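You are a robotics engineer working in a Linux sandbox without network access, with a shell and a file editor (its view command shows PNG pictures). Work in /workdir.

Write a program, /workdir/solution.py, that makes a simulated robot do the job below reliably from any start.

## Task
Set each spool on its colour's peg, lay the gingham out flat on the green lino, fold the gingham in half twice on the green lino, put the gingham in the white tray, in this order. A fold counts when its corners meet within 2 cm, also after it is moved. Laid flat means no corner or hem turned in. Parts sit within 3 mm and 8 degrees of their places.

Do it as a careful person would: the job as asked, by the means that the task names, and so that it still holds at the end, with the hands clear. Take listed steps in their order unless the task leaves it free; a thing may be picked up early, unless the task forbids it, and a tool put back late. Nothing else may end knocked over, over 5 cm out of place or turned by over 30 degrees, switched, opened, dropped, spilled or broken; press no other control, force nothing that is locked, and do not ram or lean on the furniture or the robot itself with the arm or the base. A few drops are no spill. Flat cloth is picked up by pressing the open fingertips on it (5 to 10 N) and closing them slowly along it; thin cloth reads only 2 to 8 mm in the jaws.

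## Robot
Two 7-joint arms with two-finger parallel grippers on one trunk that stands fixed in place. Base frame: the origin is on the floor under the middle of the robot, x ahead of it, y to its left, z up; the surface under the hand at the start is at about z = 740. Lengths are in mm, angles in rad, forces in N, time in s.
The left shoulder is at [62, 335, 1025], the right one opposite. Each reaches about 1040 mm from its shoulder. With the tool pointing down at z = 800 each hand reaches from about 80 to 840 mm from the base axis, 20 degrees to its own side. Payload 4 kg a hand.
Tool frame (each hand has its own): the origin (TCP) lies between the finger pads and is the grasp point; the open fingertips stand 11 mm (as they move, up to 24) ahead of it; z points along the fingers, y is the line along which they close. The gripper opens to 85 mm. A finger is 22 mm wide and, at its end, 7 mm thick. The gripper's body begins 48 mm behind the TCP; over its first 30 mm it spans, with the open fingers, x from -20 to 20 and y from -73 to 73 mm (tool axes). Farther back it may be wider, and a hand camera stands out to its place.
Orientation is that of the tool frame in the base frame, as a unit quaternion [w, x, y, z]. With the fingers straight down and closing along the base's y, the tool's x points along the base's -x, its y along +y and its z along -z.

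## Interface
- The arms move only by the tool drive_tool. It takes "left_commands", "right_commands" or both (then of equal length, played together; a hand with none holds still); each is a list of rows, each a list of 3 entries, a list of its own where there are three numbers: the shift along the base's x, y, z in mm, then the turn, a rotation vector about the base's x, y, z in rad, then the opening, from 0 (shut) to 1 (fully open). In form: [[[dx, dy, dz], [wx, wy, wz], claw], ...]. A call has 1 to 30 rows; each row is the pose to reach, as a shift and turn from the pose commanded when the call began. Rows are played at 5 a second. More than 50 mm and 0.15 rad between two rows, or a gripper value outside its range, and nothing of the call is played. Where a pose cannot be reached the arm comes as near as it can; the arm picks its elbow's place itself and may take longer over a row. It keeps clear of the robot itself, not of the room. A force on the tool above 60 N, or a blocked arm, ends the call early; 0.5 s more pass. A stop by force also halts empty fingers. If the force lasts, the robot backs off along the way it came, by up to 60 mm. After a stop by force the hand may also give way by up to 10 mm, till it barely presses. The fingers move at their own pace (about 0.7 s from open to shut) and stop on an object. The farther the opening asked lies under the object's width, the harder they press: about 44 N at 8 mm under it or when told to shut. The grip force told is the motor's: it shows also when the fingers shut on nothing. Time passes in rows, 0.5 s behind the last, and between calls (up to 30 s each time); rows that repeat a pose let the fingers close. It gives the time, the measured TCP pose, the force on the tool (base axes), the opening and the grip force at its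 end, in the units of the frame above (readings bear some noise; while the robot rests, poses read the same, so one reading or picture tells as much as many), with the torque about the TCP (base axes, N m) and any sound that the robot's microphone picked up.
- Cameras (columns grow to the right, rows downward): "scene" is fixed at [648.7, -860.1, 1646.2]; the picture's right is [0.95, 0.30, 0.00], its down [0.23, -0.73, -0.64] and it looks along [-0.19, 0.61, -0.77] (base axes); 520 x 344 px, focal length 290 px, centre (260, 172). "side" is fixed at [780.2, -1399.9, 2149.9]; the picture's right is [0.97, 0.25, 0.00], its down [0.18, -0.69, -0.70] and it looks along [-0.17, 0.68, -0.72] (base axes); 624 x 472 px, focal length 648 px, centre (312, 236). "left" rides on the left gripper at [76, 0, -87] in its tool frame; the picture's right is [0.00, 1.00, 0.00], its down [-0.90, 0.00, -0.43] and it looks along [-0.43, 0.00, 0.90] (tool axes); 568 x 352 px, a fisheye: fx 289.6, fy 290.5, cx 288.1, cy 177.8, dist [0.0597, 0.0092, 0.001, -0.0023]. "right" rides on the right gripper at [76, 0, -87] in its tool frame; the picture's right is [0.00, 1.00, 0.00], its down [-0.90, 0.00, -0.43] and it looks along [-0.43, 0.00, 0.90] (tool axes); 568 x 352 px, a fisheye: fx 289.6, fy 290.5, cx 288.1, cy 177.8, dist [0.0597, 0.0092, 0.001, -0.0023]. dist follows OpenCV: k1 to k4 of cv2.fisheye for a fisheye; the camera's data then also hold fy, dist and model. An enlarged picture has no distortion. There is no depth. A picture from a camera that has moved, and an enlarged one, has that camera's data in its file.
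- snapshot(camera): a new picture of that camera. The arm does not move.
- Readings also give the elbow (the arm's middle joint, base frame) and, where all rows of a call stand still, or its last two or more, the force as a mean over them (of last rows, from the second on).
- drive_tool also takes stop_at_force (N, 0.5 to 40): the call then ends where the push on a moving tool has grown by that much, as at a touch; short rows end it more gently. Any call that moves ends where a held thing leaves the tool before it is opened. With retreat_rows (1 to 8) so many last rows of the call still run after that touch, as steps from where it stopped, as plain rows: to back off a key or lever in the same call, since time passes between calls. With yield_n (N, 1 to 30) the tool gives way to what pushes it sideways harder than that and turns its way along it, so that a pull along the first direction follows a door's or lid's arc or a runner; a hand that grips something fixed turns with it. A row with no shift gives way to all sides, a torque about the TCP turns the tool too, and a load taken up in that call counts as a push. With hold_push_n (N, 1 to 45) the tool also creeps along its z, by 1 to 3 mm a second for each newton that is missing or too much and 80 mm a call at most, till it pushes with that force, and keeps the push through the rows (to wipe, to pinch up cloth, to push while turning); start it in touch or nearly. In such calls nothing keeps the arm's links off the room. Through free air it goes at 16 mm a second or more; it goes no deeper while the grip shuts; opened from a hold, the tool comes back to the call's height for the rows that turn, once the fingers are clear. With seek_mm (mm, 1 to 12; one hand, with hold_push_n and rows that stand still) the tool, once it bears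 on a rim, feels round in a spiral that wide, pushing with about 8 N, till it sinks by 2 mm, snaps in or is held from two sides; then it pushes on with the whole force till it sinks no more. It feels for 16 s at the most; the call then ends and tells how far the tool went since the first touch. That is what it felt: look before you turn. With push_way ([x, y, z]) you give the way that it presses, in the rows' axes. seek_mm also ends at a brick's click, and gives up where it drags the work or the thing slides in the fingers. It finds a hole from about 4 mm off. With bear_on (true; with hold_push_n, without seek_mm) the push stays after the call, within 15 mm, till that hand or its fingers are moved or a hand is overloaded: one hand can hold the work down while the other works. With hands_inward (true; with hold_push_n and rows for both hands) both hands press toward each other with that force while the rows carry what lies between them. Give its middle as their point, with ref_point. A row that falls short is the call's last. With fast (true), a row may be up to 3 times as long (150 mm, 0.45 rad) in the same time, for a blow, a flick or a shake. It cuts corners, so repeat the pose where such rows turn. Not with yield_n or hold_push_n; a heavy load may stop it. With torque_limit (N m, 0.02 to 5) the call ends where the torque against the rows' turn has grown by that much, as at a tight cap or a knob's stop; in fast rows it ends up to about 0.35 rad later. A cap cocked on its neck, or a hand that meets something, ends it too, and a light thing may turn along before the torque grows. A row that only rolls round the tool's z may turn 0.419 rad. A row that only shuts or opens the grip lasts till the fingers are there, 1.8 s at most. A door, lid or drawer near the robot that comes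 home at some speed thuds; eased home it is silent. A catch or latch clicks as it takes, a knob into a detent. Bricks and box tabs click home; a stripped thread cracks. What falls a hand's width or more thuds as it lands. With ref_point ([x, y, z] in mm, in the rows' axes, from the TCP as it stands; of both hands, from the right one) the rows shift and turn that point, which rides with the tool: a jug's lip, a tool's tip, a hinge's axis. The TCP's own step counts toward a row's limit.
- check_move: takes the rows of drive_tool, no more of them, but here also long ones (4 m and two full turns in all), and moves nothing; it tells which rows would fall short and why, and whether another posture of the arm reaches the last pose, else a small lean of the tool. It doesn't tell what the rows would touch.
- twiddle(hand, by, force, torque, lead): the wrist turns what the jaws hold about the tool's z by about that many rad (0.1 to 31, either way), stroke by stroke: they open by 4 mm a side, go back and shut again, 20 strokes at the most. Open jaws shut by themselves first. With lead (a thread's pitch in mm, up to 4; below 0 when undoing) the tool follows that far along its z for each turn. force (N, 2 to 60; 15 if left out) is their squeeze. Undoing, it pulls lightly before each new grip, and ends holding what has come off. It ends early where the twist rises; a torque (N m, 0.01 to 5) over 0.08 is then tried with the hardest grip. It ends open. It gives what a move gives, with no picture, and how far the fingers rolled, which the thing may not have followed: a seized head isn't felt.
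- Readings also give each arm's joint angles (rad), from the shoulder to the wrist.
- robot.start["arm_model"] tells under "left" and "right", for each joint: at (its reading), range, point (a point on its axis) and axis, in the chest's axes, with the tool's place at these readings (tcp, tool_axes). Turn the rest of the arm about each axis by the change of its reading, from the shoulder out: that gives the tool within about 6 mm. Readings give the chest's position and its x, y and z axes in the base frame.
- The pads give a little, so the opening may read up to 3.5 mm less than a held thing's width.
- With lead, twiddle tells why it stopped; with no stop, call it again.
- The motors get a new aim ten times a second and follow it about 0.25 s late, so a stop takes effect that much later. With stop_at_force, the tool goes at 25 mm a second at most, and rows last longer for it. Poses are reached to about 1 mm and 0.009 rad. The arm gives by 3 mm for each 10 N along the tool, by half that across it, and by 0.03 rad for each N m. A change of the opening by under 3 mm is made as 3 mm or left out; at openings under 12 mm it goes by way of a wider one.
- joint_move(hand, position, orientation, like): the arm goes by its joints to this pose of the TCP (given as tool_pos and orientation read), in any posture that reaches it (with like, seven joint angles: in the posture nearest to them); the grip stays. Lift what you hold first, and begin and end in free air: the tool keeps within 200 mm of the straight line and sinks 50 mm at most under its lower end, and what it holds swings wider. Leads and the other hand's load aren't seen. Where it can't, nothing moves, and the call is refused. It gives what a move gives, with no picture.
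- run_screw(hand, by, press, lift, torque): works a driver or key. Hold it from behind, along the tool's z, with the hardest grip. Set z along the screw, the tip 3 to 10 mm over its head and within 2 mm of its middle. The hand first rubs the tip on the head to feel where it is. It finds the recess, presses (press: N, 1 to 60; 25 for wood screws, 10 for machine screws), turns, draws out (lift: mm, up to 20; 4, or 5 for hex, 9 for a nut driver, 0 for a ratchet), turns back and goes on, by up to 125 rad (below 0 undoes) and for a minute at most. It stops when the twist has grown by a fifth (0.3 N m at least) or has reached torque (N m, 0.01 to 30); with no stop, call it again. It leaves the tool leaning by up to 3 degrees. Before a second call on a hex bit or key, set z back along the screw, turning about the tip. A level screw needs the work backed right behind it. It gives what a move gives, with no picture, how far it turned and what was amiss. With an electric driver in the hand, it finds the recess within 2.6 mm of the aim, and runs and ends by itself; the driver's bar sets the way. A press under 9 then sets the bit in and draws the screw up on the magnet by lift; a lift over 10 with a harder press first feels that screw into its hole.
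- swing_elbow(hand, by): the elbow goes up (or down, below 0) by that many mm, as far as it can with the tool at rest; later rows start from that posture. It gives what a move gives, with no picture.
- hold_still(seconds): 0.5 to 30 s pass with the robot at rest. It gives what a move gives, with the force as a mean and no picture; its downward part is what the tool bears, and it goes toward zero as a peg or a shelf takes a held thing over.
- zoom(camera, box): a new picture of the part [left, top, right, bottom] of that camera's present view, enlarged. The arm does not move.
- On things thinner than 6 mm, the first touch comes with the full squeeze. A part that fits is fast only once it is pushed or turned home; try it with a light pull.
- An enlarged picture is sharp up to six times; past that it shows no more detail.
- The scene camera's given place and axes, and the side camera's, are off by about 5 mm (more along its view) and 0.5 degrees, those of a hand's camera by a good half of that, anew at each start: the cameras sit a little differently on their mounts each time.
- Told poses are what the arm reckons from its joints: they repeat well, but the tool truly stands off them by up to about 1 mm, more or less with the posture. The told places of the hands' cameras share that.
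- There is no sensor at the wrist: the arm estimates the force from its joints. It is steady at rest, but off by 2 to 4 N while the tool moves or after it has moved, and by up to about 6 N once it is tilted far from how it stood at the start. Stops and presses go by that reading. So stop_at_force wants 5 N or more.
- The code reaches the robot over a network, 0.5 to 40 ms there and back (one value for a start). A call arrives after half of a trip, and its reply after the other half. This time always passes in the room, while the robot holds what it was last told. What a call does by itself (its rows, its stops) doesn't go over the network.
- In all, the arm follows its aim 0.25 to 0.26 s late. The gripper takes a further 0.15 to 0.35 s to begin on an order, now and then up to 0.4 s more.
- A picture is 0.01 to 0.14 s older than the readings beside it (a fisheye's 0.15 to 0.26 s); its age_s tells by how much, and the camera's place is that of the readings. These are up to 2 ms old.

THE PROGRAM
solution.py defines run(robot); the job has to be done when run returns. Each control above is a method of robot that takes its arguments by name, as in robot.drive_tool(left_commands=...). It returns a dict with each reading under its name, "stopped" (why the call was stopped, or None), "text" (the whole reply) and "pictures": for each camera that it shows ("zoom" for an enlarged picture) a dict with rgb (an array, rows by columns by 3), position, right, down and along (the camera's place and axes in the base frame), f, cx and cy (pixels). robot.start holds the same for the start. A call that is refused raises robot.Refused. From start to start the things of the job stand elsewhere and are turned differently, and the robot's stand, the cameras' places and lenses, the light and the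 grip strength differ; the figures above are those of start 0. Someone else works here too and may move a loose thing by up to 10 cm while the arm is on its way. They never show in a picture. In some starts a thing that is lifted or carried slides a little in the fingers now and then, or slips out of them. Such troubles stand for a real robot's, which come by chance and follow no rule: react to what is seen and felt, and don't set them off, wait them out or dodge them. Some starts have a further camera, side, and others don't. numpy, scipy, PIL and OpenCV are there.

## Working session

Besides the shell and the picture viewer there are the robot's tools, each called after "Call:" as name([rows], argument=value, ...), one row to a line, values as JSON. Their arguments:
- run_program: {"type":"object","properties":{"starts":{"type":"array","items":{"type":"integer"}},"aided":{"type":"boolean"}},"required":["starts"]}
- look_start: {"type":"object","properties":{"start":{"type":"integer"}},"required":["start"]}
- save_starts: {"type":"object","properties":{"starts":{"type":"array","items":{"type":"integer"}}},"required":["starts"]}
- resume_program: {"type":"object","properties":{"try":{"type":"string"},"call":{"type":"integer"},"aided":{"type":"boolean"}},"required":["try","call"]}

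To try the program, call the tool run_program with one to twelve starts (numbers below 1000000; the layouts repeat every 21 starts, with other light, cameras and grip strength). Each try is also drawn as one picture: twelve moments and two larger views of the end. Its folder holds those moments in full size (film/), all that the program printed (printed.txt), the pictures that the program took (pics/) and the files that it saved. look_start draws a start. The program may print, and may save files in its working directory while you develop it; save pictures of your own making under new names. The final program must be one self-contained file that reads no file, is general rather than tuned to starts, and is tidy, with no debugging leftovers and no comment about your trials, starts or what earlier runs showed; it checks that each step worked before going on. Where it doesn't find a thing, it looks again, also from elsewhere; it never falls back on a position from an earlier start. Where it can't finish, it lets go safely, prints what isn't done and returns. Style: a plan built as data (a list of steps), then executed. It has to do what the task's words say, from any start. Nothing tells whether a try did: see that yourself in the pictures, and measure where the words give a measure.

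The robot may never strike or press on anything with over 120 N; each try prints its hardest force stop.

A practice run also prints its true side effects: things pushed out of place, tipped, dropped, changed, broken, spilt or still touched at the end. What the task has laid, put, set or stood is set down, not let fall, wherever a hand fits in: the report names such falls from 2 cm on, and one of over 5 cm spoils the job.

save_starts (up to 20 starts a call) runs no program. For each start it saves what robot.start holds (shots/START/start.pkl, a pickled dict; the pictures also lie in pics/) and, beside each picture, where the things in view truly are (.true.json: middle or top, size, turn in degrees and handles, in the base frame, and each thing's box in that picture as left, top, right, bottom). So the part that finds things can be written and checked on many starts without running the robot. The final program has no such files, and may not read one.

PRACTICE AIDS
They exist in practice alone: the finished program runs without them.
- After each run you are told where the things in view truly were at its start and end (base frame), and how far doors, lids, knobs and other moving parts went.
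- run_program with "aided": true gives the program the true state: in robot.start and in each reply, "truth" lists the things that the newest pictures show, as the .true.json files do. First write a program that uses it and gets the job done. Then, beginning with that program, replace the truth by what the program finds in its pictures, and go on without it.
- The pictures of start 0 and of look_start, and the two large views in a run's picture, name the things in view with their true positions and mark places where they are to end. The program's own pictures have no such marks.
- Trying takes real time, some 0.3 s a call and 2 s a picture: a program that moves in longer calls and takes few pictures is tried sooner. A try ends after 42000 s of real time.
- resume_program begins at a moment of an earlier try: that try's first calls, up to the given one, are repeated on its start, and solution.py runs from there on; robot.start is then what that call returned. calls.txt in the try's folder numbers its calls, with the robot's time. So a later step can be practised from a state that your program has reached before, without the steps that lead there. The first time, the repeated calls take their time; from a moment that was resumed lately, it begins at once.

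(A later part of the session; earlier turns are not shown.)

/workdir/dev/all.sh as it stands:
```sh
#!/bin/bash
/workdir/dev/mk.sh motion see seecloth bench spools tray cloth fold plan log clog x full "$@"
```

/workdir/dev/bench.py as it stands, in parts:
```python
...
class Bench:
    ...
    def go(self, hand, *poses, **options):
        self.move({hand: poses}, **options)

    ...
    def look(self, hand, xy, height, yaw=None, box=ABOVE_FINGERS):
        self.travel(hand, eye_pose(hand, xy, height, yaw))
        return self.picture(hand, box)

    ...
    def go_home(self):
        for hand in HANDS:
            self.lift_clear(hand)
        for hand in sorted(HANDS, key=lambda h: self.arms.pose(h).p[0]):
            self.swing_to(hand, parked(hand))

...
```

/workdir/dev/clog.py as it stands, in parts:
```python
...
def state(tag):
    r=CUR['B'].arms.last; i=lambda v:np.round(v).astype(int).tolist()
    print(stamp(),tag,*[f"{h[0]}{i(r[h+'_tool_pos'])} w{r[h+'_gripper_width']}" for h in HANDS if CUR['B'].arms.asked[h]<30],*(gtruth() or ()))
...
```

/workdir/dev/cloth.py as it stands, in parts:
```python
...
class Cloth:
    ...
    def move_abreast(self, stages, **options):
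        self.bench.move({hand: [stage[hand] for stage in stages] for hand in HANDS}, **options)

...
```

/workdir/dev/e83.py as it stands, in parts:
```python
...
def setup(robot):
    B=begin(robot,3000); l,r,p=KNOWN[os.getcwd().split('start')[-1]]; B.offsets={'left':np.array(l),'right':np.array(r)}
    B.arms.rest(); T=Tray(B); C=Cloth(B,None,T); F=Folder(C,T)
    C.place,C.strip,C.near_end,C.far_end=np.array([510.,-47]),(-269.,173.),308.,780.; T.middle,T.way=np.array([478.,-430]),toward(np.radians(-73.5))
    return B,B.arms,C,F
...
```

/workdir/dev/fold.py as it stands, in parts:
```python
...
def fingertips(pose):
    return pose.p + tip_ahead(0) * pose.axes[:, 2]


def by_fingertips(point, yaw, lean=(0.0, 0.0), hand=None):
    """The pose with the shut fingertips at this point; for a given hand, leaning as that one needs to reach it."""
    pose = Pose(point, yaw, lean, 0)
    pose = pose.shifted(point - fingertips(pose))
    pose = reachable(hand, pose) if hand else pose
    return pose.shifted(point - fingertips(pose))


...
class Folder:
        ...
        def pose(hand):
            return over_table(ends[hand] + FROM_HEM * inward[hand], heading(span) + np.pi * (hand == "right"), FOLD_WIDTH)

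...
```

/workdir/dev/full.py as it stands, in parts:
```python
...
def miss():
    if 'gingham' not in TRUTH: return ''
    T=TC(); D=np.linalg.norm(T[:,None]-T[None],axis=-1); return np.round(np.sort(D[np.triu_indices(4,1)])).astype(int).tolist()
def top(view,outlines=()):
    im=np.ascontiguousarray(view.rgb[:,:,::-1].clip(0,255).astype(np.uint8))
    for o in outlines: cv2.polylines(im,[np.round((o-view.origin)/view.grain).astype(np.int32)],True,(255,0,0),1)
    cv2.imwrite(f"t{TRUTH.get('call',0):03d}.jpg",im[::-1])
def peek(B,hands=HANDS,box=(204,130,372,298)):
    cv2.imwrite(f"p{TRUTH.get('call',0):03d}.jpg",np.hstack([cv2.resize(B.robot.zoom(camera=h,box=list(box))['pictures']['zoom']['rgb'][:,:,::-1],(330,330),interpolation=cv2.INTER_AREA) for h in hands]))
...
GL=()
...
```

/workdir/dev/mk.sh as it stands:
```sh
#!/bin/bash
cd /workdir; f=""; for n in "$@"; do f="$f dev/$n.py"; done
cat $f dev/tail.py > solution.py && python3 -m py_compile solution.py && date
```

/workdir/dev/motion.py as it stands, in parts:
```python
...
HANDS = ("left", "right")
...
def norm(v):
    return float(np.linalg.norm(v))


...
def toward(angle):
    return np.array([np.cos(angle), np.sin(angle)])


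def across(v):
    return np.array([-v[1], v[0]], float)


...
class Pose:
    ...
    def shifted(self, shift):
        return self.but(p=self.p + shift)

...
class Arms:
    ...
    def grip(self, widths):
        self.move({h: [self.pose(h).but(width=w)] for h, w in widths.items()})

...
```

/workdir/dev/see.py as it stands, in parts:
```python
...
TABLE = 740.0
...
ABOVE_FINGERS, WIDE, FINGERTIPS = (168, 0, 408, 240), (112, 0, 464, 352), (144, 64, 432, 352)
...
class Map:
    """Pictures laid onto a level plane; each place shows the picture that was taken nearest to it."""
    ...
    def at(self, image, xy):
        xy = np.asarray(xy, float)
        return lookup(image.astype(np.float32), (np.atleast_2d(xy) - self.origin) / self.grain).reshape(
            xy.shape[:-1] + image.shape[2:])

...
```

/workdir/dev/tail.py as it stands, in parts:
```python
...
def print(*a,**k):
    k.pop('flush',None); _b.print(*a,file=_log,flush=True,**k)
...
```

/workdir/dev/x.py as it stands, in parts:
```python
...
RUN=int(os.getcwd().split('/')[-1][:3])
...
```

View /workdir/view/m.png

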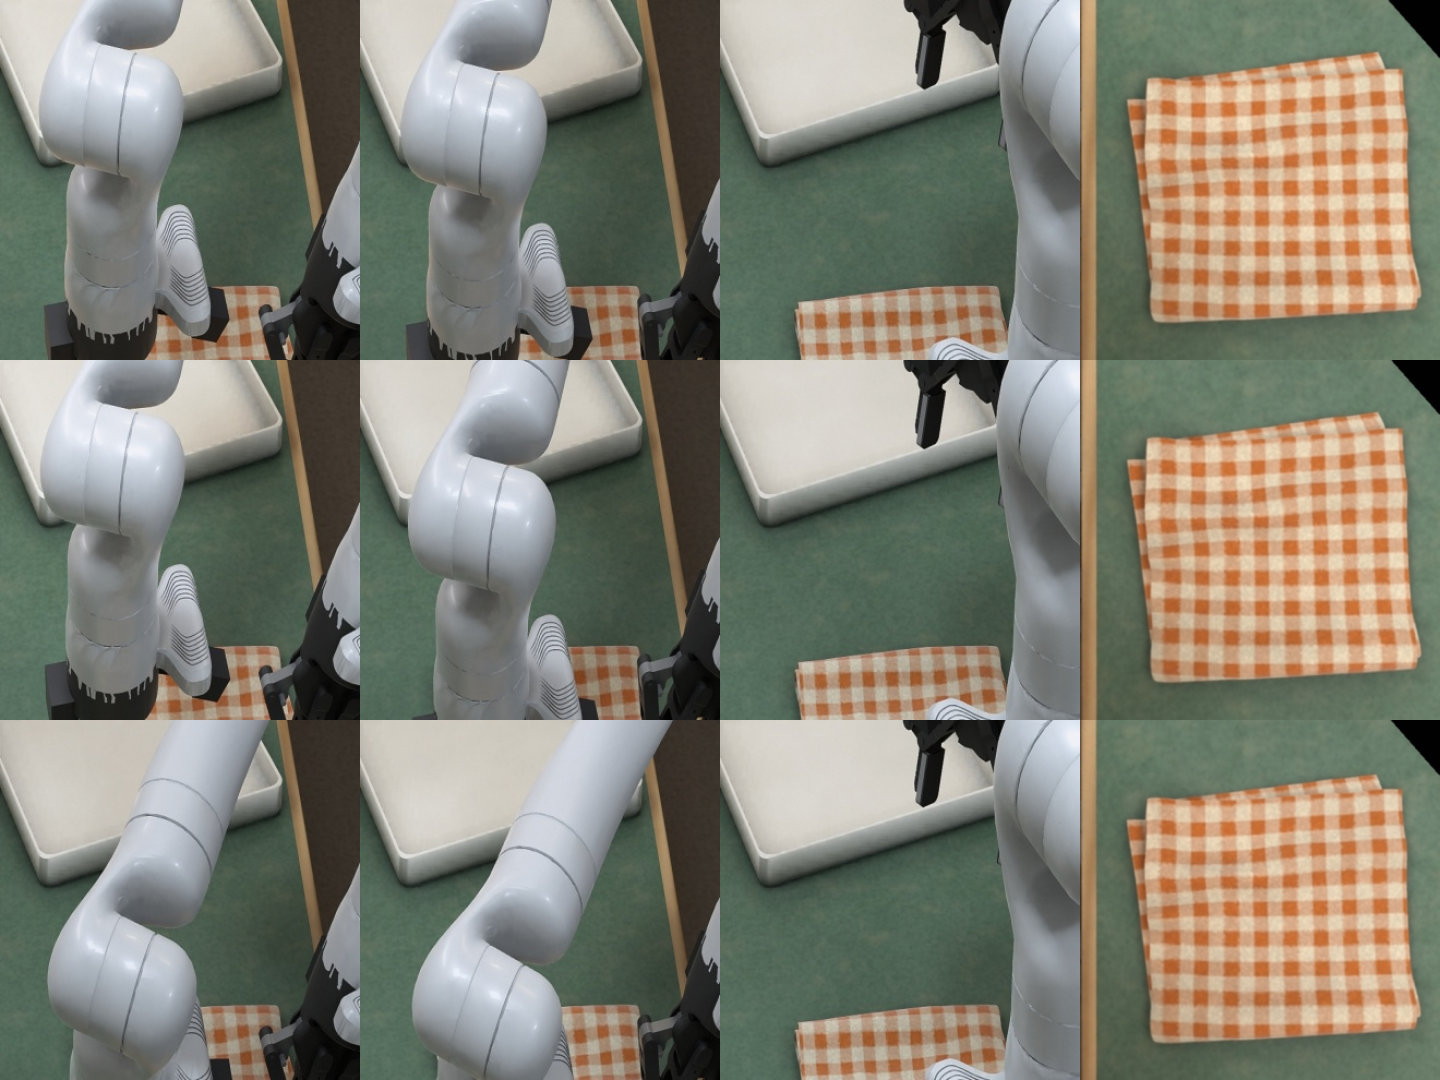

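```bash
cd /workdir; sed -n 1,7p dev/e80.py > dev/e83.py; cat >> dev/e83.py <<'E'
def run(robot):
    global GL; GL=()
    B,A,C,F=setup(robot); P=dict(ahead=18,tilt=-.2,endz=13,fall=(12,35),w=24,rel=((32,0),(40,20),(40,60)),lrel=((30,-3),(34,20),(34,60)),ll=.35,pull=0,dg=0); P.update(VAR.get(RUN,{})); print({k:P[k] for k in VAR.get(RUN,{})})
    gap=norm(fingertips(A.pose('left'))-fingertips(A.pose('right')))+P['dg']
    inward=toward(np.pi+np.radians(6.8)); back=across(inward); turn=np.radians(6.8); end=np.array([519,71.9])+np.array(P['fall'])@[inward,back]
    def stage(short,h,f):
        xy=end+short*back; a=P['ahead']*f
        return {'left':by_fingertips(at(xy+np.sqrt(gap**2-a*a)*inward-a*back,TABLE+h),1.5*np.pi+turn,(P['ll'],0),'left'),'right':by_fingertips(at(xy+P['pull']*inward,TABLE+h),2*np.pi+turn,(0,-.2+f*(P['tilt']+.2)),'right')}
    C.move_abreast([stage(30,48,.6),stage(8,22,1),stage(0,P['endz'],1)],step=15); state(f"laid {miss()} {fingertips(A.pose('right'))} {fingertips(A.pose('left'))}"); peek(B,HANDS,FINGERTIPS)
    A.grip({'left':P['w']}); A.go('left',*[A.pose('left').shifted(at(d*inward,z)) for d,z in P['lrel']],step=12); state(f'left off {miss()}'); peek(B,HANDS,FINGERTIPS)
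    if P['pull']: A.go('right',A.pose('right').shifted(at(-P['pull']*inward,0)))
    A.grip({'right':P['w']}); A.go('right',*[A.pose('right').shifted(at(-d*back,z)) for d,z in P['rel']],step=12)
    B.go_home(); state(f'FOLD {miss()}'); c=np.array([430.,-10]); top(Map([B.look('right',c,330,box=WIDE)],TABLE+8,c,130,.5))
VAR={209:{},210:dict(pull=10),211:dict(ll=.6,dg=3)}
E
dev/all.sh e83
```

```text
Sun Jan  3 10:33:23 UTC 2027
```

Call:
resume_program(try="205_start8", call=185, aided=true)

```text
start 8: the program ran to its end; ended at 397 s after 17 calls; force stops 0; side effects: none; picture: runs/209_start8/film.png
truly, at the start (base frame, mm): red linen spool middle [493.0, 207.0, 769.0], turned -90.0 degrees; green linen spool middle [641.0, 231.0, 769.0], turned -14.0 degrees; blue linen spool middle [373.0, 207.0, 769.0], turned -90.0 degrees; yellow linen spool middle [433.0, 207.0, 769.0], turned -90.0 degrees; black linen spool middle [553.0, 207.0, 769.0], turned -90.0 degrees; gingham middle [778.0, 235.0, 759.0], its own corners [[781.0, 200.0, 742.0], [794.0, 108.0, 756.0], [798.0, 100.0, 763.0], [672.0, 289.0, 741.0]], 27% lying open; green lino top [590.0, -85.0, 740.0], turned -90.0 degrees; fabric tray top [476.0, -430.0, 744.0], turned -73.0 degrees; thread stand middle [493.0, 295.0, 772.0], turned -90.0 degrees; thread board middle [493.0, 255.0, 744.0], turned -90.0 degrees; white tray middle [476.0, -430.0, 755.0], turned -73.0 degrees; yellow painting t-shirt middle [766.0, -410.0, 775.0], its own corners (two of the hem, then the upper outer ends) [[847.0, -415.0, 742.0], [771.0, -433.0, 741.0], [750.0, -312.0, 741.0], [827.0, -483.0, 743.0]], the middle of its top edge [674.0, -357.0, 742.0], 17% lying open
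truly, at the end (base frame, mm): red linen spool middle [493.0, 207.0, 769.0], turned -90.0 degrees; green linen spool middle [672.0, 236.0, 754.0], turned -90.0 degrees; blue linen spool middle [373.0, 207.0, 769.0], turned -90.0 degrees; yellow linen spool middle [433.0, 207.0, 769.0], turned -90.0 degrees; black linen spool middle [553.0, 207.0, 769.0], turned -90.0 degrees; gingham middle [439.0, -19.0, 745.0], its own corners [[513.0, 71.0, 741.0], [526.0, 73.0, 748.0], [515.0, 88.0, 741.0], [518.0, 65.0, 743.0]], 26% lying open; green lino top [590.0, -85.0, 740.0], turned -90.0 degrees; fabric tray top [476.0, -430.0, 744.0], turned -73.0 degrees; thread stand middle [493.0, 295.0, 772.0], turned -90.0 degrees; thread board middle [493.0, 255.0, 744.0], turned -90.0 degrees
```

Call:
resume_program(try="205_start8", call=185, aided=true)

```text
start 8: the program ran to its end; ended at 397 s after 18 calls; force stops 0; side effects: none; picture: runs/210_start8/film.png
truly, at the start (base frame, mm): red linen spool middle [493.0, 207.0, 769.0], turned -90.0 degrees; green linen spool middle [641.0, 231.0, 769.0], turned -14.0 degrees; blue linen spool middle [373.0, 207.0, 769.0], turned -90.0 degrees; yellow linen spool middle [433.0, 207.0, 769.0], turned -90.0 degrees; black linen spool middle [553.0, 207.0, 769.0], turned -90.0 degrees; gingham middle [778.0, 235.0, 759.0], its own corners [[781.0, 200.0, 742.0], [794.0, 108.0, 756.0], [798.0, 100.0, 763.0], [672.0, 289.0, 741.0]], 27% lying open; green lino top [590.0, -85.0, 740.0], turned -90.0 degrees; fabric tray top [476.0, -430.0, 744.0], turned -73.0 degrees; thread stand middle [493.0, 295.0, 772.0], turned -90.0 degrees; thread board middle [493.0, 255.0, 744.0], turned -90.0 degrees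; white tray middle [476.0, -430.0, 755.0], turned -73.0 degrees; yellow painting t-shirt middle [766.0, -410.0, 775.0], its own corners (two of the hem, then the upper outer ends) [[847.0, -415.0, 742.0], [771.0, -433.0, 741.0], [750.0, -312.0, 741.0], [827.0, -483.0, 743.0]], the middle of its top edge [674.0, -357.0, 742.0], 17% lying open
truly, at the end (base frame, mm): red linen spool middle [493.0, 207.0, 769.0], turned -90.0 degrees; green linen spool middle [672.0, 236.0, 754.0], turned -90.0 degrees; blue linen spool middle [373.0, 207.0, 769.0], turned -90.0 degrees; yellow linen spool middle [433.0, 207.0, 769.0], turned -90.0 degrees; black linen spool middle [553.0, 207.0, 769.0], turned -90.0 degrees; gingham middle [438.0, -11.0, 745.0], its own corners [[514.0, 77.0, 741.0], [525.0, 76.0, 746.0], [519.0, 85.0, 741.0], [519.0, 71.0, 745.0]], 26% lying open; green lino top [590.0, -85.0, 740.0], turned -90.0 degrees; fabric tray top [476.0, -430.0, 744.0], turned -73.0 degrees; thread stand middle [493.0, 295.0, 772.0], turned -90.0 degrees; thread board middle [493.0, 255.0, 744.0], turned -90.0 degrees
```

Call:
resume_program(try="205_start8", call=185, aided=true)

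```text
start 8: the program ran to its end; ended at 368 s after 2 calls; force stops 0; side effects: cover fabric is still touched; picture: runs/211_start8/film.png
truly, at the start (base frame, mm): red linen spool middle [493.0, 207.0, 769.0], turned -90.0 degrees; green linen spool middle [641.0, 231.0, 769.0], turned -14.0 degrees; blue linen spool middle [373.0, 207.0, 769.0], turned -90.0 degrees; yellow linen spool middle [433.0, 207.0, 769.0], turned -90.0 degrees; black linen spool middle [553.0, 207.0, 769.0], turned -90.0 degrees; gingham middle [778.0, 235.0, 759.0], its own corners [[781.0, 200.0, 742.0], [794.0, 108.0, 756.0], [798.0, 100.0, 763.0], [672.0, 289.0, 741.0]], 27% lying open; green lino top [590.0, -85.0, 740.0], turned -90.0 degrees; fabric tray top [476.0, -430.0, 744.0], turned -73.0 degrees; thread stand middle [493.0, 295.0, 772.0], turned -90.0 degrees; thread board middle [493.0, 255.0, 744.0], turned -90.0 degrees; white tray middle [476.0, -430.0, 755.0], turned -73.0 degrees; yellow painting t-shirt middle [766.0, -410.0, 775.0], its own corners (two of the hem, then the upper outer ends) [[847.0, -415.0, 742.0], [771.0, -433.0, 741.0], [750.0, -312.0, 741.0], [827.0, -483.0, 743.0]], the middle of its top edge [674.0, -357.0, 742.0], 17% lying open
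truly, at the end (base frame, mm): red linen spool middle [493.0, 207.0, 769.0], turned -90.0 degrees; green linen spool middle [672.0, 236.0, 754.0], turned -90.0 degrees; blue linen spool middle [373.0, 207.0, 769.0], turned -90.0 degrees; yellow linen spool middle [433.0, 207.0, 769.0], turned -90.0 degrees; black linen spool middle [553.0, 207.0, 769.0], turned -90.0 degrees; gingham middle [440.0, -29.0, 754.0], its own corners [[513.0, 70.0, 742.0], [536.0, 7.0, 815.0], [531.0, 9.0, 823.0], [518.0, 63.0, 747.0]], 24% lying open; green lino top [590.0, -85.0, 740.0], turned -90.0 degrees; fabric tray top [476.0, -430.0, 744.0], turned -73.0 degrees; thread board middle [493.0, 255.0, 744.0], turned -90.0 degrees; thread stand middle [493.0, 295.0, 772.0], turned -90.0 degrees; white tray middle [476.0, -430.0, 755.0], turned -73.0 degrees
EXC
```

```bash
cd /workdir; for r in 209 210 211; do cut -c1-220 runs/${r}_start8/log.txt | tail -n 7; done; python3 - <<'E'
import cv2,glob,numpy as np
rows=[]
for r in (209,210,211):
    fs=sorted(glob.glob(f'runs/{r}_start8/[pt]*.jpg'))
    ims=[cv2.imread(f) for f in fs]; ims=[cv2.resize(i,(i.shape[1]*330//i.shape[0],330)) for i in ims]
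    row=np.hstack(ims) if ims else np.zeros((330,10,3),np.uint8)
    rows.append(np.pad(row,((0,0),(0,1650-row.shape[1]),(0,0))))
cv2.imwrite('view/m.png',np.vstack(rows))
E
```

```text
{}
[2 t369] laid [8, 9, 41, 44, 47, 49] [510.3  35.1 752.9] [356.6  35.  753.2] l[348, 35, 776] w2.4 r[510, 40, 776] w2.4 [[512, 72, 742], [528, 41, 773], [522, 43, 780], [517, 66, 743]] 0.24
[6 t373] left off [9, 9, 41, 45, 48, 50] l[312, 31, 835] w23.6 r[512, 40, 777] w2.4 [[512, 71, 742], [529, 40, 774], [523, 42, 781], [518, 65, 743]] 0.25
[14 t393] FOLD [8, 12, 15, 17, 20, 23] l[400, 480, 1070] w23.6 r[400, -480, 1070] w23.6 [[513, 71, 741], [526, 73, 748], [515, 88, 741], [518, 65, 743]] 0.26
{'pull': 10}
[2 t369] laid [10, 11, 41, 44, 52, 54] [502.5  33.4 754.2] [355.2  35.3 752.8] l[347, 35, 776] w2.4 r[502, 38, 778] w2.4 [[506, 77, 742], [520, 39, 774], [514, 41, 782], [511, 70, 749]] 0.24
[6 t373] left off [9, 11, 41, 43, 52, 54] l[312, 32, 834] w24.4 r[503, 38, 778] w2.4 [[506, 77, 742], [520, 39, 774], [514, 41, 781], [511, 70, 749]] 0.24
[15 t392] FOLD [8, 9, 9, 12, 12, 15] l[400, 480, 1070] w24.4 r[400, -480, 1070] w23.6 [[514, 77, 741], [525, 76, 746], [519, 85, 741], [519, 71, 745]] 0.26
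  File "solution.py", line 1355, in move_abreast
    self.bench.move({hand: [stage[hand] for stage in stages] for hand in HANDS}, **options)
    ~~~~~~~~~~~~~~~^^^^^^^^^^^^^^^^^^^^^^^^^^^^^^^^^^^^^^^^^^^^^^^^^^^^^^^^^^^^^^^^^^^^^^^^
  File "solution.py", line 675, in move
    raise Trouble(self.arms.last["stopped"] or "a pose is out of reach")
<run_path>.Trouble: a pose is out of reach
```

View /workdir/view/m.png

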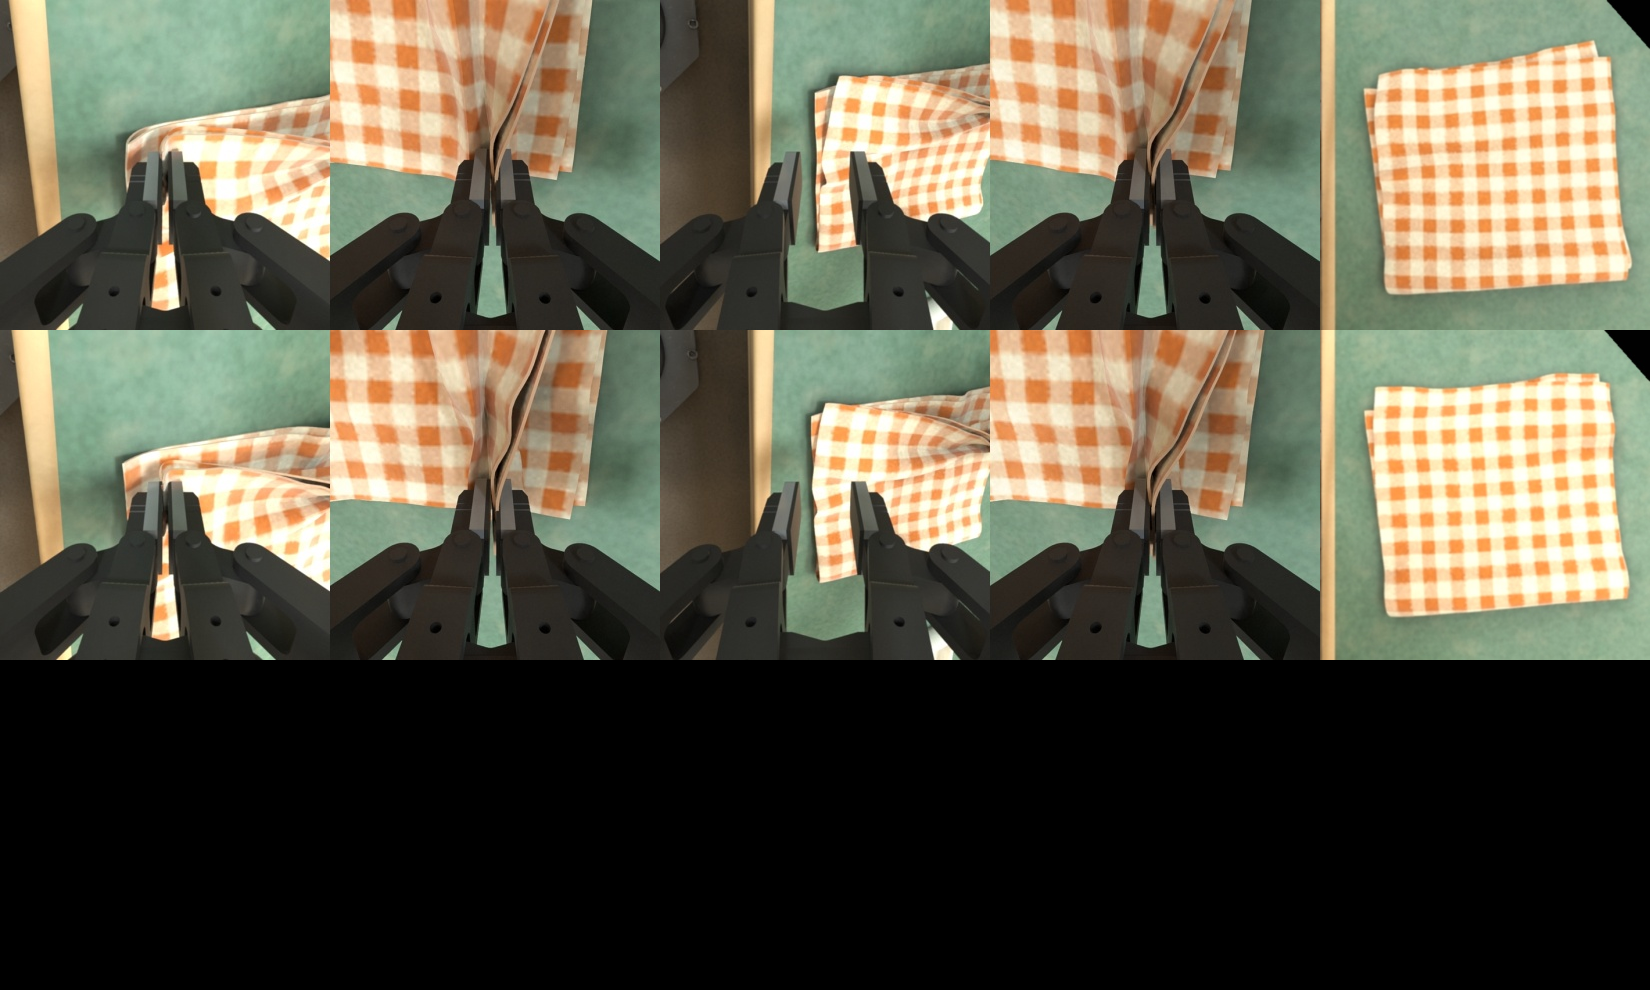

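```bash
cd /workdir; cat dev/cloth.py
```

```text
# ---------------------------------------------------------------- the cloth

PINCH_WIDTH, PINCH_PUSH = 40.0, 6.0
SIDE_WIDTH, SIDE_HOLD = 35.0, 30.5
LANDING = ((44, 0.4), (33, 0.4), (24, 0.4), (14, 0.24), (5, 0.0))
GOOD_CORNER = 0.15
MOST_LAYS = 40
FACING_YAWS = {"left": np.pi / 2, "right": 3 * np.pi / 2}


def yaw_along(hand, way):
    """The yaw at which the fingers close along this way, so that it points to the other hand at a yaw of pi."""
    return np.pi + wrap(heading(way) + side_of(hand) * np.pi / 2)


def over_table(xy, yaw, width=PINCH_WIDTH):
    return Pose(at(xy, TABLE + tip_ahead(width) + 7), yaw, width=width)


def hem_pose(hand, hem, abreast=False):
    """The pose just over the cloth in which the fingers close along the hem; abreast, with the camera over the cloth."""
    if abreast:
        return over_table(hem.xy + 12 * hem.inward + (SIDE_HOLD - FROM_SIDE) * hem.along,
                          easy_yaw(hand, hem.xy, heading(-hem.inward), 2 * np.pi), SIDE_WIDTH)
    return over_table(hem.xy + FROM_HEM * hem.inward, yaw_along(hand, hem.along))


def arms_apart(poses):
    """How far each hand is from the other arm, seen from above."""
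    return min(np.linalg.norm(np.linspace(SHOULDER[hand], poses[hand].p, 40)[:, :2] - poses[other(hand)].p[:2], axis=1).min()
               for hand in HANDS)


class Cloth:
    """Lays the gingham out flat."""

    def __init__(self, bench, spools, tray):
        self.bench, self.arms, self.spools, self.tray = bench, bench.arms, spools, tray
        self.place = self.strip = self.near_end = self.far_end = self.wood = self.levels = self.view = self.sheet = None
        self.last_way = 1

    def choose_place(self):
        """Looks the table over and finds the widest strip of free lino."""
        self.bench.survey()
        view, lino = self.bench.table, self.bench.lino
        cloth = view.gingham()
        bare = view.grown(view.grown(view.lino | view.grown(cloth, 12), 12), -12)
        ys, x = view.xy[:, 0, 1], 510.0
        blocked = ys[np.any(~bare & (abs(view.xy[..., 0] - x) < SIDE / 2), 1)]
        room = abs(ys[:, None] - blocked).min(1) - SIDE / 2
        y = ys[np.argmax(np.minimum(room, 50) - 0.1 * abs(ys))]
        self.place, self.strip = np.array([x, y]), (blocked[blocked < y].max(), blocked[blocked > y].min())
        ahead = ~bare & (abs(view.xy[..., 1] - y) < SIDE / 2 - 20) & (view.xy[..., 0] > x + SIDE / 2)
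        self.near_end, self.far_end = view.xy[lino, 0].min(), np.min(view.xy[ahead, 0] - 30, initial=780)
        if self.wood is None:
            self.wood = view.grown(view.grown(~view.lino & ~view.grown(cloth, 20), -3), 4)
        board = view.box(self.spools.board, self.spools.way, 170, 95)
        self.levels = {TABLE + 35: view.distance(view.grown(view.grown(self.wood & ~board, -6), 4)),
                       STAND_TOP + SPOOL_LENGTH + 2: view.distance(view.box(self.spools.stand, self.spools.way, 152, 32))}
        print(stamp(), "place", self.place, self.strip, self.near_end, self.far_end)  # dev

    def make_room(self):
        """Slides the tray a little way off if the cloth would hardly fit beside it."""
        self.choose_place()
        self.tray.find()
        lacking = SIDE + 85 - (self.strip[1] - self.strip[0])
        if lacking > 15 and not self.tray.slid:
            self.tray.slide(min(lacking, TRAY_PLAY))
            self.tray.find()
            self.wood = None
            self.choose_place()
        print(stamp(), "tray", self.tray.middle, np.degrees(heading(self.tray.way)), TRUTH.get("white tray"))  # dev

    def read(self, pictures, middle, half=330):
        self.view = view = Map(pictures, TABLE + 2, middle, half)
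        outlines = view.outlines(view.gingham(self.bench.table.at(self.wood, view.xy) > 0.5))
        if not outlines or area(outlines[0]) < (np.min(half) / 3.5) ** 2:
            raise Trouble("the gingham is not in sight")
        corners = find_corners(view, outlines[0])
        show(view, outlines[0], corners)  # dev
        return outlines[0], corners

    def inspect(self, middle):
        """The outline and corners of the cloth that lies about there, seen with both hands."""
        return self.read(self.bench.look_with_both([middle + [0, 115 * side_of(h)] for h in HANDS], 470), middle)

    def find(self):
        """The outline and corners of the cloth, wherever on the table it lies."""
        with contextlib.suppress(Trouble):
            outline, corners = self.inspect(self.place)
            if abs(outline - self.place).max() < 300:
                return outline, corners
        self.choose_place()
        return self.read(self.bench.overview, (540, -85), np.array([400, 640]))

    def can_pinch(self, hand, pose):
        return in_reach(hand, pose, 20) and abs(pose.yaw - mid_yaw(hand, pose.p)) < 2.6 \
            and clearance(self.bench.table, self.levels, pose) > 0

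    def bear(self, paths, push):
        """Takes the hands through these poses while they press down."""
        self.arms.move(paths, step=8, hold_push_n=push, push_way=[0, 0, -1])

    def press(self, hands, push):
        self.bear({hand: [self.arms.pose(hand).shifted(-4 * UP)] * 4 for hand in hands}, push)

    def gather(self, poses, push=PINCH_PUSH, creep=None):
        """Presses the open fingertips on the cloth, shuts them, moving by creep meanwhile, and lifts a little."""
        arms = self.arms
        self.bench.travel_both(poses)
        self.press(poses, push)
        if creep is not None:
            self.bear({hand: [arms.pose(hand).but(width=pose.width * (1 - t)).shifted(t * creep) for t in np.linspace(0, 1, 7)[1:]]
                       for hand, pose in poses.items()}, push)
        self.bear({hand: [arms.pose(hand).but(width=0)] for hand in poses}, push)
        self.rise(poses, 28)
        state("pinched")  # dev
        return self.holds(poses)

    def put_back(self, poses):
        """Lowers what the fingers have gathered and draws it flat again by opening them."""
        self.arms.move({hand: [pose.but(width=0)] for hand, pose in poses.items()}, step=15)
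        self.press(poses, PINCH_PUSH)
        self.bear({hand: [self.arms.pose(hand).but(width=pose.width + 2)] for hand, pose in poses.items()}, PINCH_PUSH)
        self.rise(poses, 20)

    def pinch(self, poses, push=PINCH_PUSH):
        if not self.gather(poses, push):
            self.put_back(poses)
            raise Trouble("the fingers missed the cloth")

    def rise(self, hands, by):
        self.arms.move({hand: [self.arms.pose(hand).shifted(by * UP)] for hand in hands}, step=28)

    def holds(self, hands):
        return all(self.arms.opening(hand) > 0.9 for hand in hands)

    def check_hold(self, hands):
        if not self.holds(hands):
            raise Trouble("the cloth is not in the fingers")

    def take_hems(self, hems):
        """Looks at each hand's place on a hem from close by and pinches it."""
        abreast = len(hems) > 1
        self.bench.travel_both({hand: eye_pose(hand, hem.xy, 240, hem_pose(hand, hem, True).yaw if abreast else None)
                                for hand, hem in hems.items()})
        poses = {}
        for hand, hem in hems.items():
            found = [h for c in self.read([self.bench.picture(hand)], hem.xy, 130)[1] for h in c.hems
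                     if norm(h.xy - hem.xy) < 25 and min(h.along @ hem.along, h.inward @ hem.inward) > 0.7]
            view = self.view
            if not found and view.at(view.warmth, hem.xy + FROM_HEM * hem.inward) < 0.11:
                raise Trouble("a corner is no longer where it was seen")
            poses[hand] = hem_pose(hand, min(found or [hem], key=lambda h: norm(h.xy - hem.xy)), abreast)
        self.pinch(poses)

    def release(self, hands):
        self.arms.grip({hand: PINCH_WIDTH for hand in hands})
        self.rise(hands, 55)
        state("released")  # dev

    def let_go(self):
        """Lays down on the lino whatever the hands still hold, opens them and lifts them clear."""
        arms = self.arms
        holders = [hand for hand in HANDS if arms.asked[hand] == 0 and self.holds([hand])]
        for hand in HANDS:
            if hand not in holders[:1]:
                arms.grip({hand: 50})
                self.bench.lift_clear(hand)
        for hand in holders[:1]:
            with contextlib.suppress(Trouble):
                self.trail(hand)
            arms.grip({hand: 50})
        self.bench.go_home()

    def lane(self, hand):
        return self.place + [-200, -130 * side_of(hand)], self.place + [165, 25 + 180 * side_of(hand)]

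    def trail(self, hand):
        """Lifts the held cloth till it hangs free and lays it out behind the hand."""
        self.bench.park(other(hand))
        first, last = self.lane(hand)
        now, yaw = self.arms.pose(hand), yaw_along(hand, first - last)
        lift = [now.but(p=at(now.p, TABLE + 200)), Pose(at((now.p[:2] + self.place) / 2, TABLE + 450), now.yaw, width=0),
                Pose(at(first, TABLE + 470), yaw, width=0)]
        self.bench.go(hand, *[reachable(hand, pose) for pose in lift], step=35)
        self.arms.rest(1.0)
        lay = [Pose(at(first + t * (last - first), TABLE + z), yaw, width=0) for t, z in ((0.35, 300), (0.7, 130), (1, 60))]
        self.bench.go(hand, *[reachable(hand, pose) for pose in lay], step=28)
        state("trailed")  # dev
        self.check_hold([hand])

    def shake_out(self, outline):
        """Takes the heap by its top and draws it out, so that a corner trails behind."""
        view, middle = self.view, centroid(outline)
        inside = view.xy[view.grown(view.filled(outline), -15)][::23]
        options = ((hand, reachable(hand, over_table(xy, mid_yaw(hand, xy), 50)))
                   for xy in sorted(inside, key=lambda xy: norm(xy - middle))
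                   for hand in sorted(HANDS, key=lambda h: norm(xy - SHOULDER[h][:2])))
        hand, pose = next((option for option in options if self.can_pinch(*option)), (None, None))
        if not hand:
            raise Trouble("the gingham is out of reach")
        self.bench.park(other(hand))
        self.bench.travel(hand, pose.shifted((20 if area(outline) < 0.35 * SIDE ** 2 else 6) * UP))
        self.arms.grip({hand: 0})
        state("heap")  # dev
        if self.arms.opening(hand) < 1:
            self.arms.grip({hand: pose.width})
            self.pinch({hand: pose})
        return hand

    def abreast(self, middle, z, gap, yaws=None, turn=np.pi / 2):
        """Poses of the shut hands that far apart on a level line."""
        poses = {hand: Pose(at(middle + side_of(hand) * gap / 2 * toward(turn), TABLE + z),
                            yaws[hand] if yaws else np.pi, width=0) for hand in HANDS}
        return {hand: reachable(hand, within_reach(hand, pose)) for hand, pose in poses.items()}

    def move_abreast(self, stages, **options):
        self.bench.move({hand: [stage[hand] for stage in stages] for hand in HANDS}, **options)

    def gap(self):
        return norm(self.arms.pose("left").p - self.arms.pose("right").p)

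    def hang(self, goal, height, yaws=None):
        """Lifts the cloth by both hands and brings them side by side over the goal."""
        now = {hand: self.arms.pose(hand) for hand in HANDS}
        line, middle = now["left"].p - now["right"].p, (now["left"].p + now["right"].p)[:2] / 2
        turn = wrap(np.pi / 2 - heading(line))
        self.move_abreast([self.abreast(middle + t * (goal - middle), z * height, norm(line[:2]) - 4,
                                        {h: now[h].yaw + t * ((yaws[h] if yaws else np.pi) - now[h].yaw) for h in HANDS},
                                        heading(line) + t * turn)
                           for t, z in ((0, 0.33), (0.2, 0.66), (0.5, 0.95), (0.75, 1), (1, 1))], step=35)

    def draw_taut(self, middle, height, most, yaws=None):
        """Draws the hands apart till the cloth between them is taut; tells how far apart they are then."""
        for _ in range(4):
            goal = self.abreast(middle, height, max(self.gap(), most), yaws)
            free = self.arms.move({hand: [goal[hand]] for hand in HANDS}, stop_at_force=7)
            pull = (self.arms.force("right") - self.arms.force("left"))[1] / 2
            print("  stretch", round(self.gap()), round(pull, 1))  # dev
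            if free or pull > 2.5:
                break
        state("taut")  # dev
        self.check_hold(HANDS)
        return self.gap() - (0 if free else 7)

    def spread(self):
        """Hangs the cloth between the hands and lays it down behind them; tells how far apart they are."""
        end = self.place[0] + SIDE / 2 - 18
        start = np.array([end - 467, self.place[1]])
        self.hang(start, 385)
        gap = self.draw_taut(start, 385, 440)
        aside = max(gap - SIDE, 0) / 2
        self.move_abreast([self.abreast(start + [x, y], z, gap) for x, y, z in
                           ((0, 0, 368), (100, 0, 316), (422, aside, 64), (467, aside, 59))], step=25)
        state("laid")  # dev
        return gap

    def lay_by_sides(self, hems):
        """Hangs the cloth by two opposite hems, lays it down behind the hands and strokes the held pleat flat."""
        arms, way = self.arms, -np.sign(hems["left"].along[0])
        yaws = FACING_YAWS
        end = self.place + [way * (SIDE / 2 - 62), 0]
        start = np.array([np.clip(end[0] - way * 440, 215, self.far_end), end[1]])
        self.take_hems(hems)
        self.hang(start, 355, yaws)
        gap = self.draw_taut(start, 355, max(self.gap() + 6, SIDE - 28), yaws)

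        def stage(xy, tips, tilt=0.0):
            poses = self.abreast(xy, tips + tip_ahead(0), gap, yaws)
            return {hand: pose.but(lean=[way * tilt, 0]).shifted(tip_ahead(0) * np.array([-way * np.sin(tilt), 0, np.cos(tilt) - 1]))
                    if tilt else pose for hand, pose in poses.items()}

        landing = [stage(end, tips, tilt) for tips, tilt in LANDING]
        self.move_abreast([stage(start, 314), stage(start + [way * 105, 0], 276), stage(end - [way * 40, 0], 50),
                           landing[0]], step=25)
        self.move_abreast(landing[1:], step=10)
        state("lowered")  # dev
        self.press(HANDS, PINCH_PUSH)
        self.bear({hand: [arms.pose(hand).but(width=SIDE_WIDTH + 4)] for hand in HANDS}, PINCH_PUSH)
        self.bear({hand: [arms.pose(hand).shifted([way * 25, 0, 0])] for hand in HANDS}, 4)
        self.rise(HANDS, 55)
        self.last_way = way
        state("smoothed")  # dev

    def next_corner(self, holder, aim, adjacent):
        """Takes, with the free hand, the best corner of the cloth that trails behind the holder."""
        free, held = other(holder), self.arms.pose(holder)
        yaw = yaw_along(free, held.p[:2] - aim)
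        options = []
        for corner in self.read([self.bench.look(free, aim, 430, yaw + np.pi / 2, WIDE)], aim, 300)[1]:
            distance = norm(corner.xy - held.p[:2])
            for hem in corner.hems:
                pose = hem_pose(free, hem)
                if self.can_pinch(free, pose) and arms_apart({free: pose, holder: held}) > 165:
                    merit = min(corner.quality, 0.45) + (235 < distance < 345) * (0.5 if adjacent else 0.2 * (corner.quality > 0.15))
                    options.append((merit + distance / 4000 + 0.02 * hem.along @ unit(held.p[:2] - hem.xy), corner, hem))
        if not options:
            raise Trouble("no second corner is free")
        _, corner, hem = max(options, key=lambda option: option[0])
        print("  next", corner.xy, round(corner.quality, 2), round(norm(corner.xy - held.p[:2])))  # dev
        self.take_hems({free: hem})

    def open_out(self, holder, by_corner):
        """Opens the held cloth out, taking corner after corner with the free hand till two of them share a hem."""
        spread = False
        for _ in range(5):
            if not spread:
                self.trail(holder)
            aim = self.place + [-40, 0] if spread else np.mean(self.lane(holder), 0) + [-50, -45 * side_of(holder)]
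            self.next_corner(holder, aim, spread)
            spread, by_corner = by_corner, True
            if spread and self.spread() < 350:
                break
            self.release([holder])
            holder = other(holder)
        self.release([hand for hand in HANDS if self.arms.asked[hand] == 0])

    def best_pair(self, outline, corners):
        """Places on two opposite hems, near the ends of the hem between them, that the hands can take together; or None."""
        pairs, open_share = [], area(outline) / SIDE ** 2
        for left, right in itertools.permutations(corners, 2):
            line, front = left.xy - right.xy, (left.hem_toward(right.xy), right.hem_toward(left.xy))
            hems = {hand: corner.hems[corner.hems[0] is hem] for hand, corner, hem in zip(HANDS, (left, right), front)}
            shared = min(-front[0].along @ unit(line), front[1].along @ unit(line), front[0].inward @ front[1].inward) > 0.85
            square = min(-side_of(hand) * hem.inward @ unit(line) for hand, hem in hems.items()) > 0.7
            quality = min(left.quality, right.quality)
            if shared and square and 270 < norm(line) < SIDE + 25 and unit(line)[1] > 0.6 and (quality > 0.2 or open_share > 0.65) \
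                    and all(self.can_pinch(hand, hem_pose(hand, hem, True)) for hand, hem in hems.items()):
                pairs.append((quality + min(norm(line), SIDE) / 200 + 0.3 * self.last_way * front[0].inward[0], hems))
        return max(pairs, key=lambda pair: pair[0])[1] if pairs else None

    def lay_flat(self):
        """Lays the cloth down by a hem again and again; where that gains nothing, opens it out anew from a corner."""
        self.last_way, widest, idle = 1, 0, 0
        for attempt in range(MOST_LAYS):
            self.bench.untwist()
            outline, corners = self.find()
            self.sheet = Sheet(outline)
            print("  sheet", self.sheet.sides, round(self.sheet.flaw, 1), round(self.sheet.area / SIDE ** 2, 3))  # dev
            if self.sheet.is_flat():
                return
            idle = 0 if self.sheet.area > 1.015 * widest else idle + 1
            widest = max(widest, self.sheet.area)
            pair = self.best_pair(outline, corners) if idle < (2 if widest < 0.9 * SIDE ** 2 else 5) else None
            singles = [(hand, hem) for c in corners if c.quality > GOOD_CORNER for hem in c.hems
                       for hand in sorted(HANDS, key=lambda h: -side_of(h) * (c.xy - self.place)[1])
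                       if self.can_pinch(hand, hem_pose(hand, hem))]
            try:
                if pair:
                    self.lay_by_sides(pair)
                    continue
                self.last_way, widest = 1, 0
                if singles:
                    hand, hem = singles[attempt % len(singles) if idle else 0]
                    self.bench.park(other(hand))
                    self.take_hems({hand: hem})
                    self.open_out(hand, True)
                else:
                    self.open_out(self.shake_out(outline), False)
            except Trouble as trouble:
                print(f"gingham: {trouble}; looking again")
                self.let_go()
        raise Trouble("the gingham does not lie flat")
```

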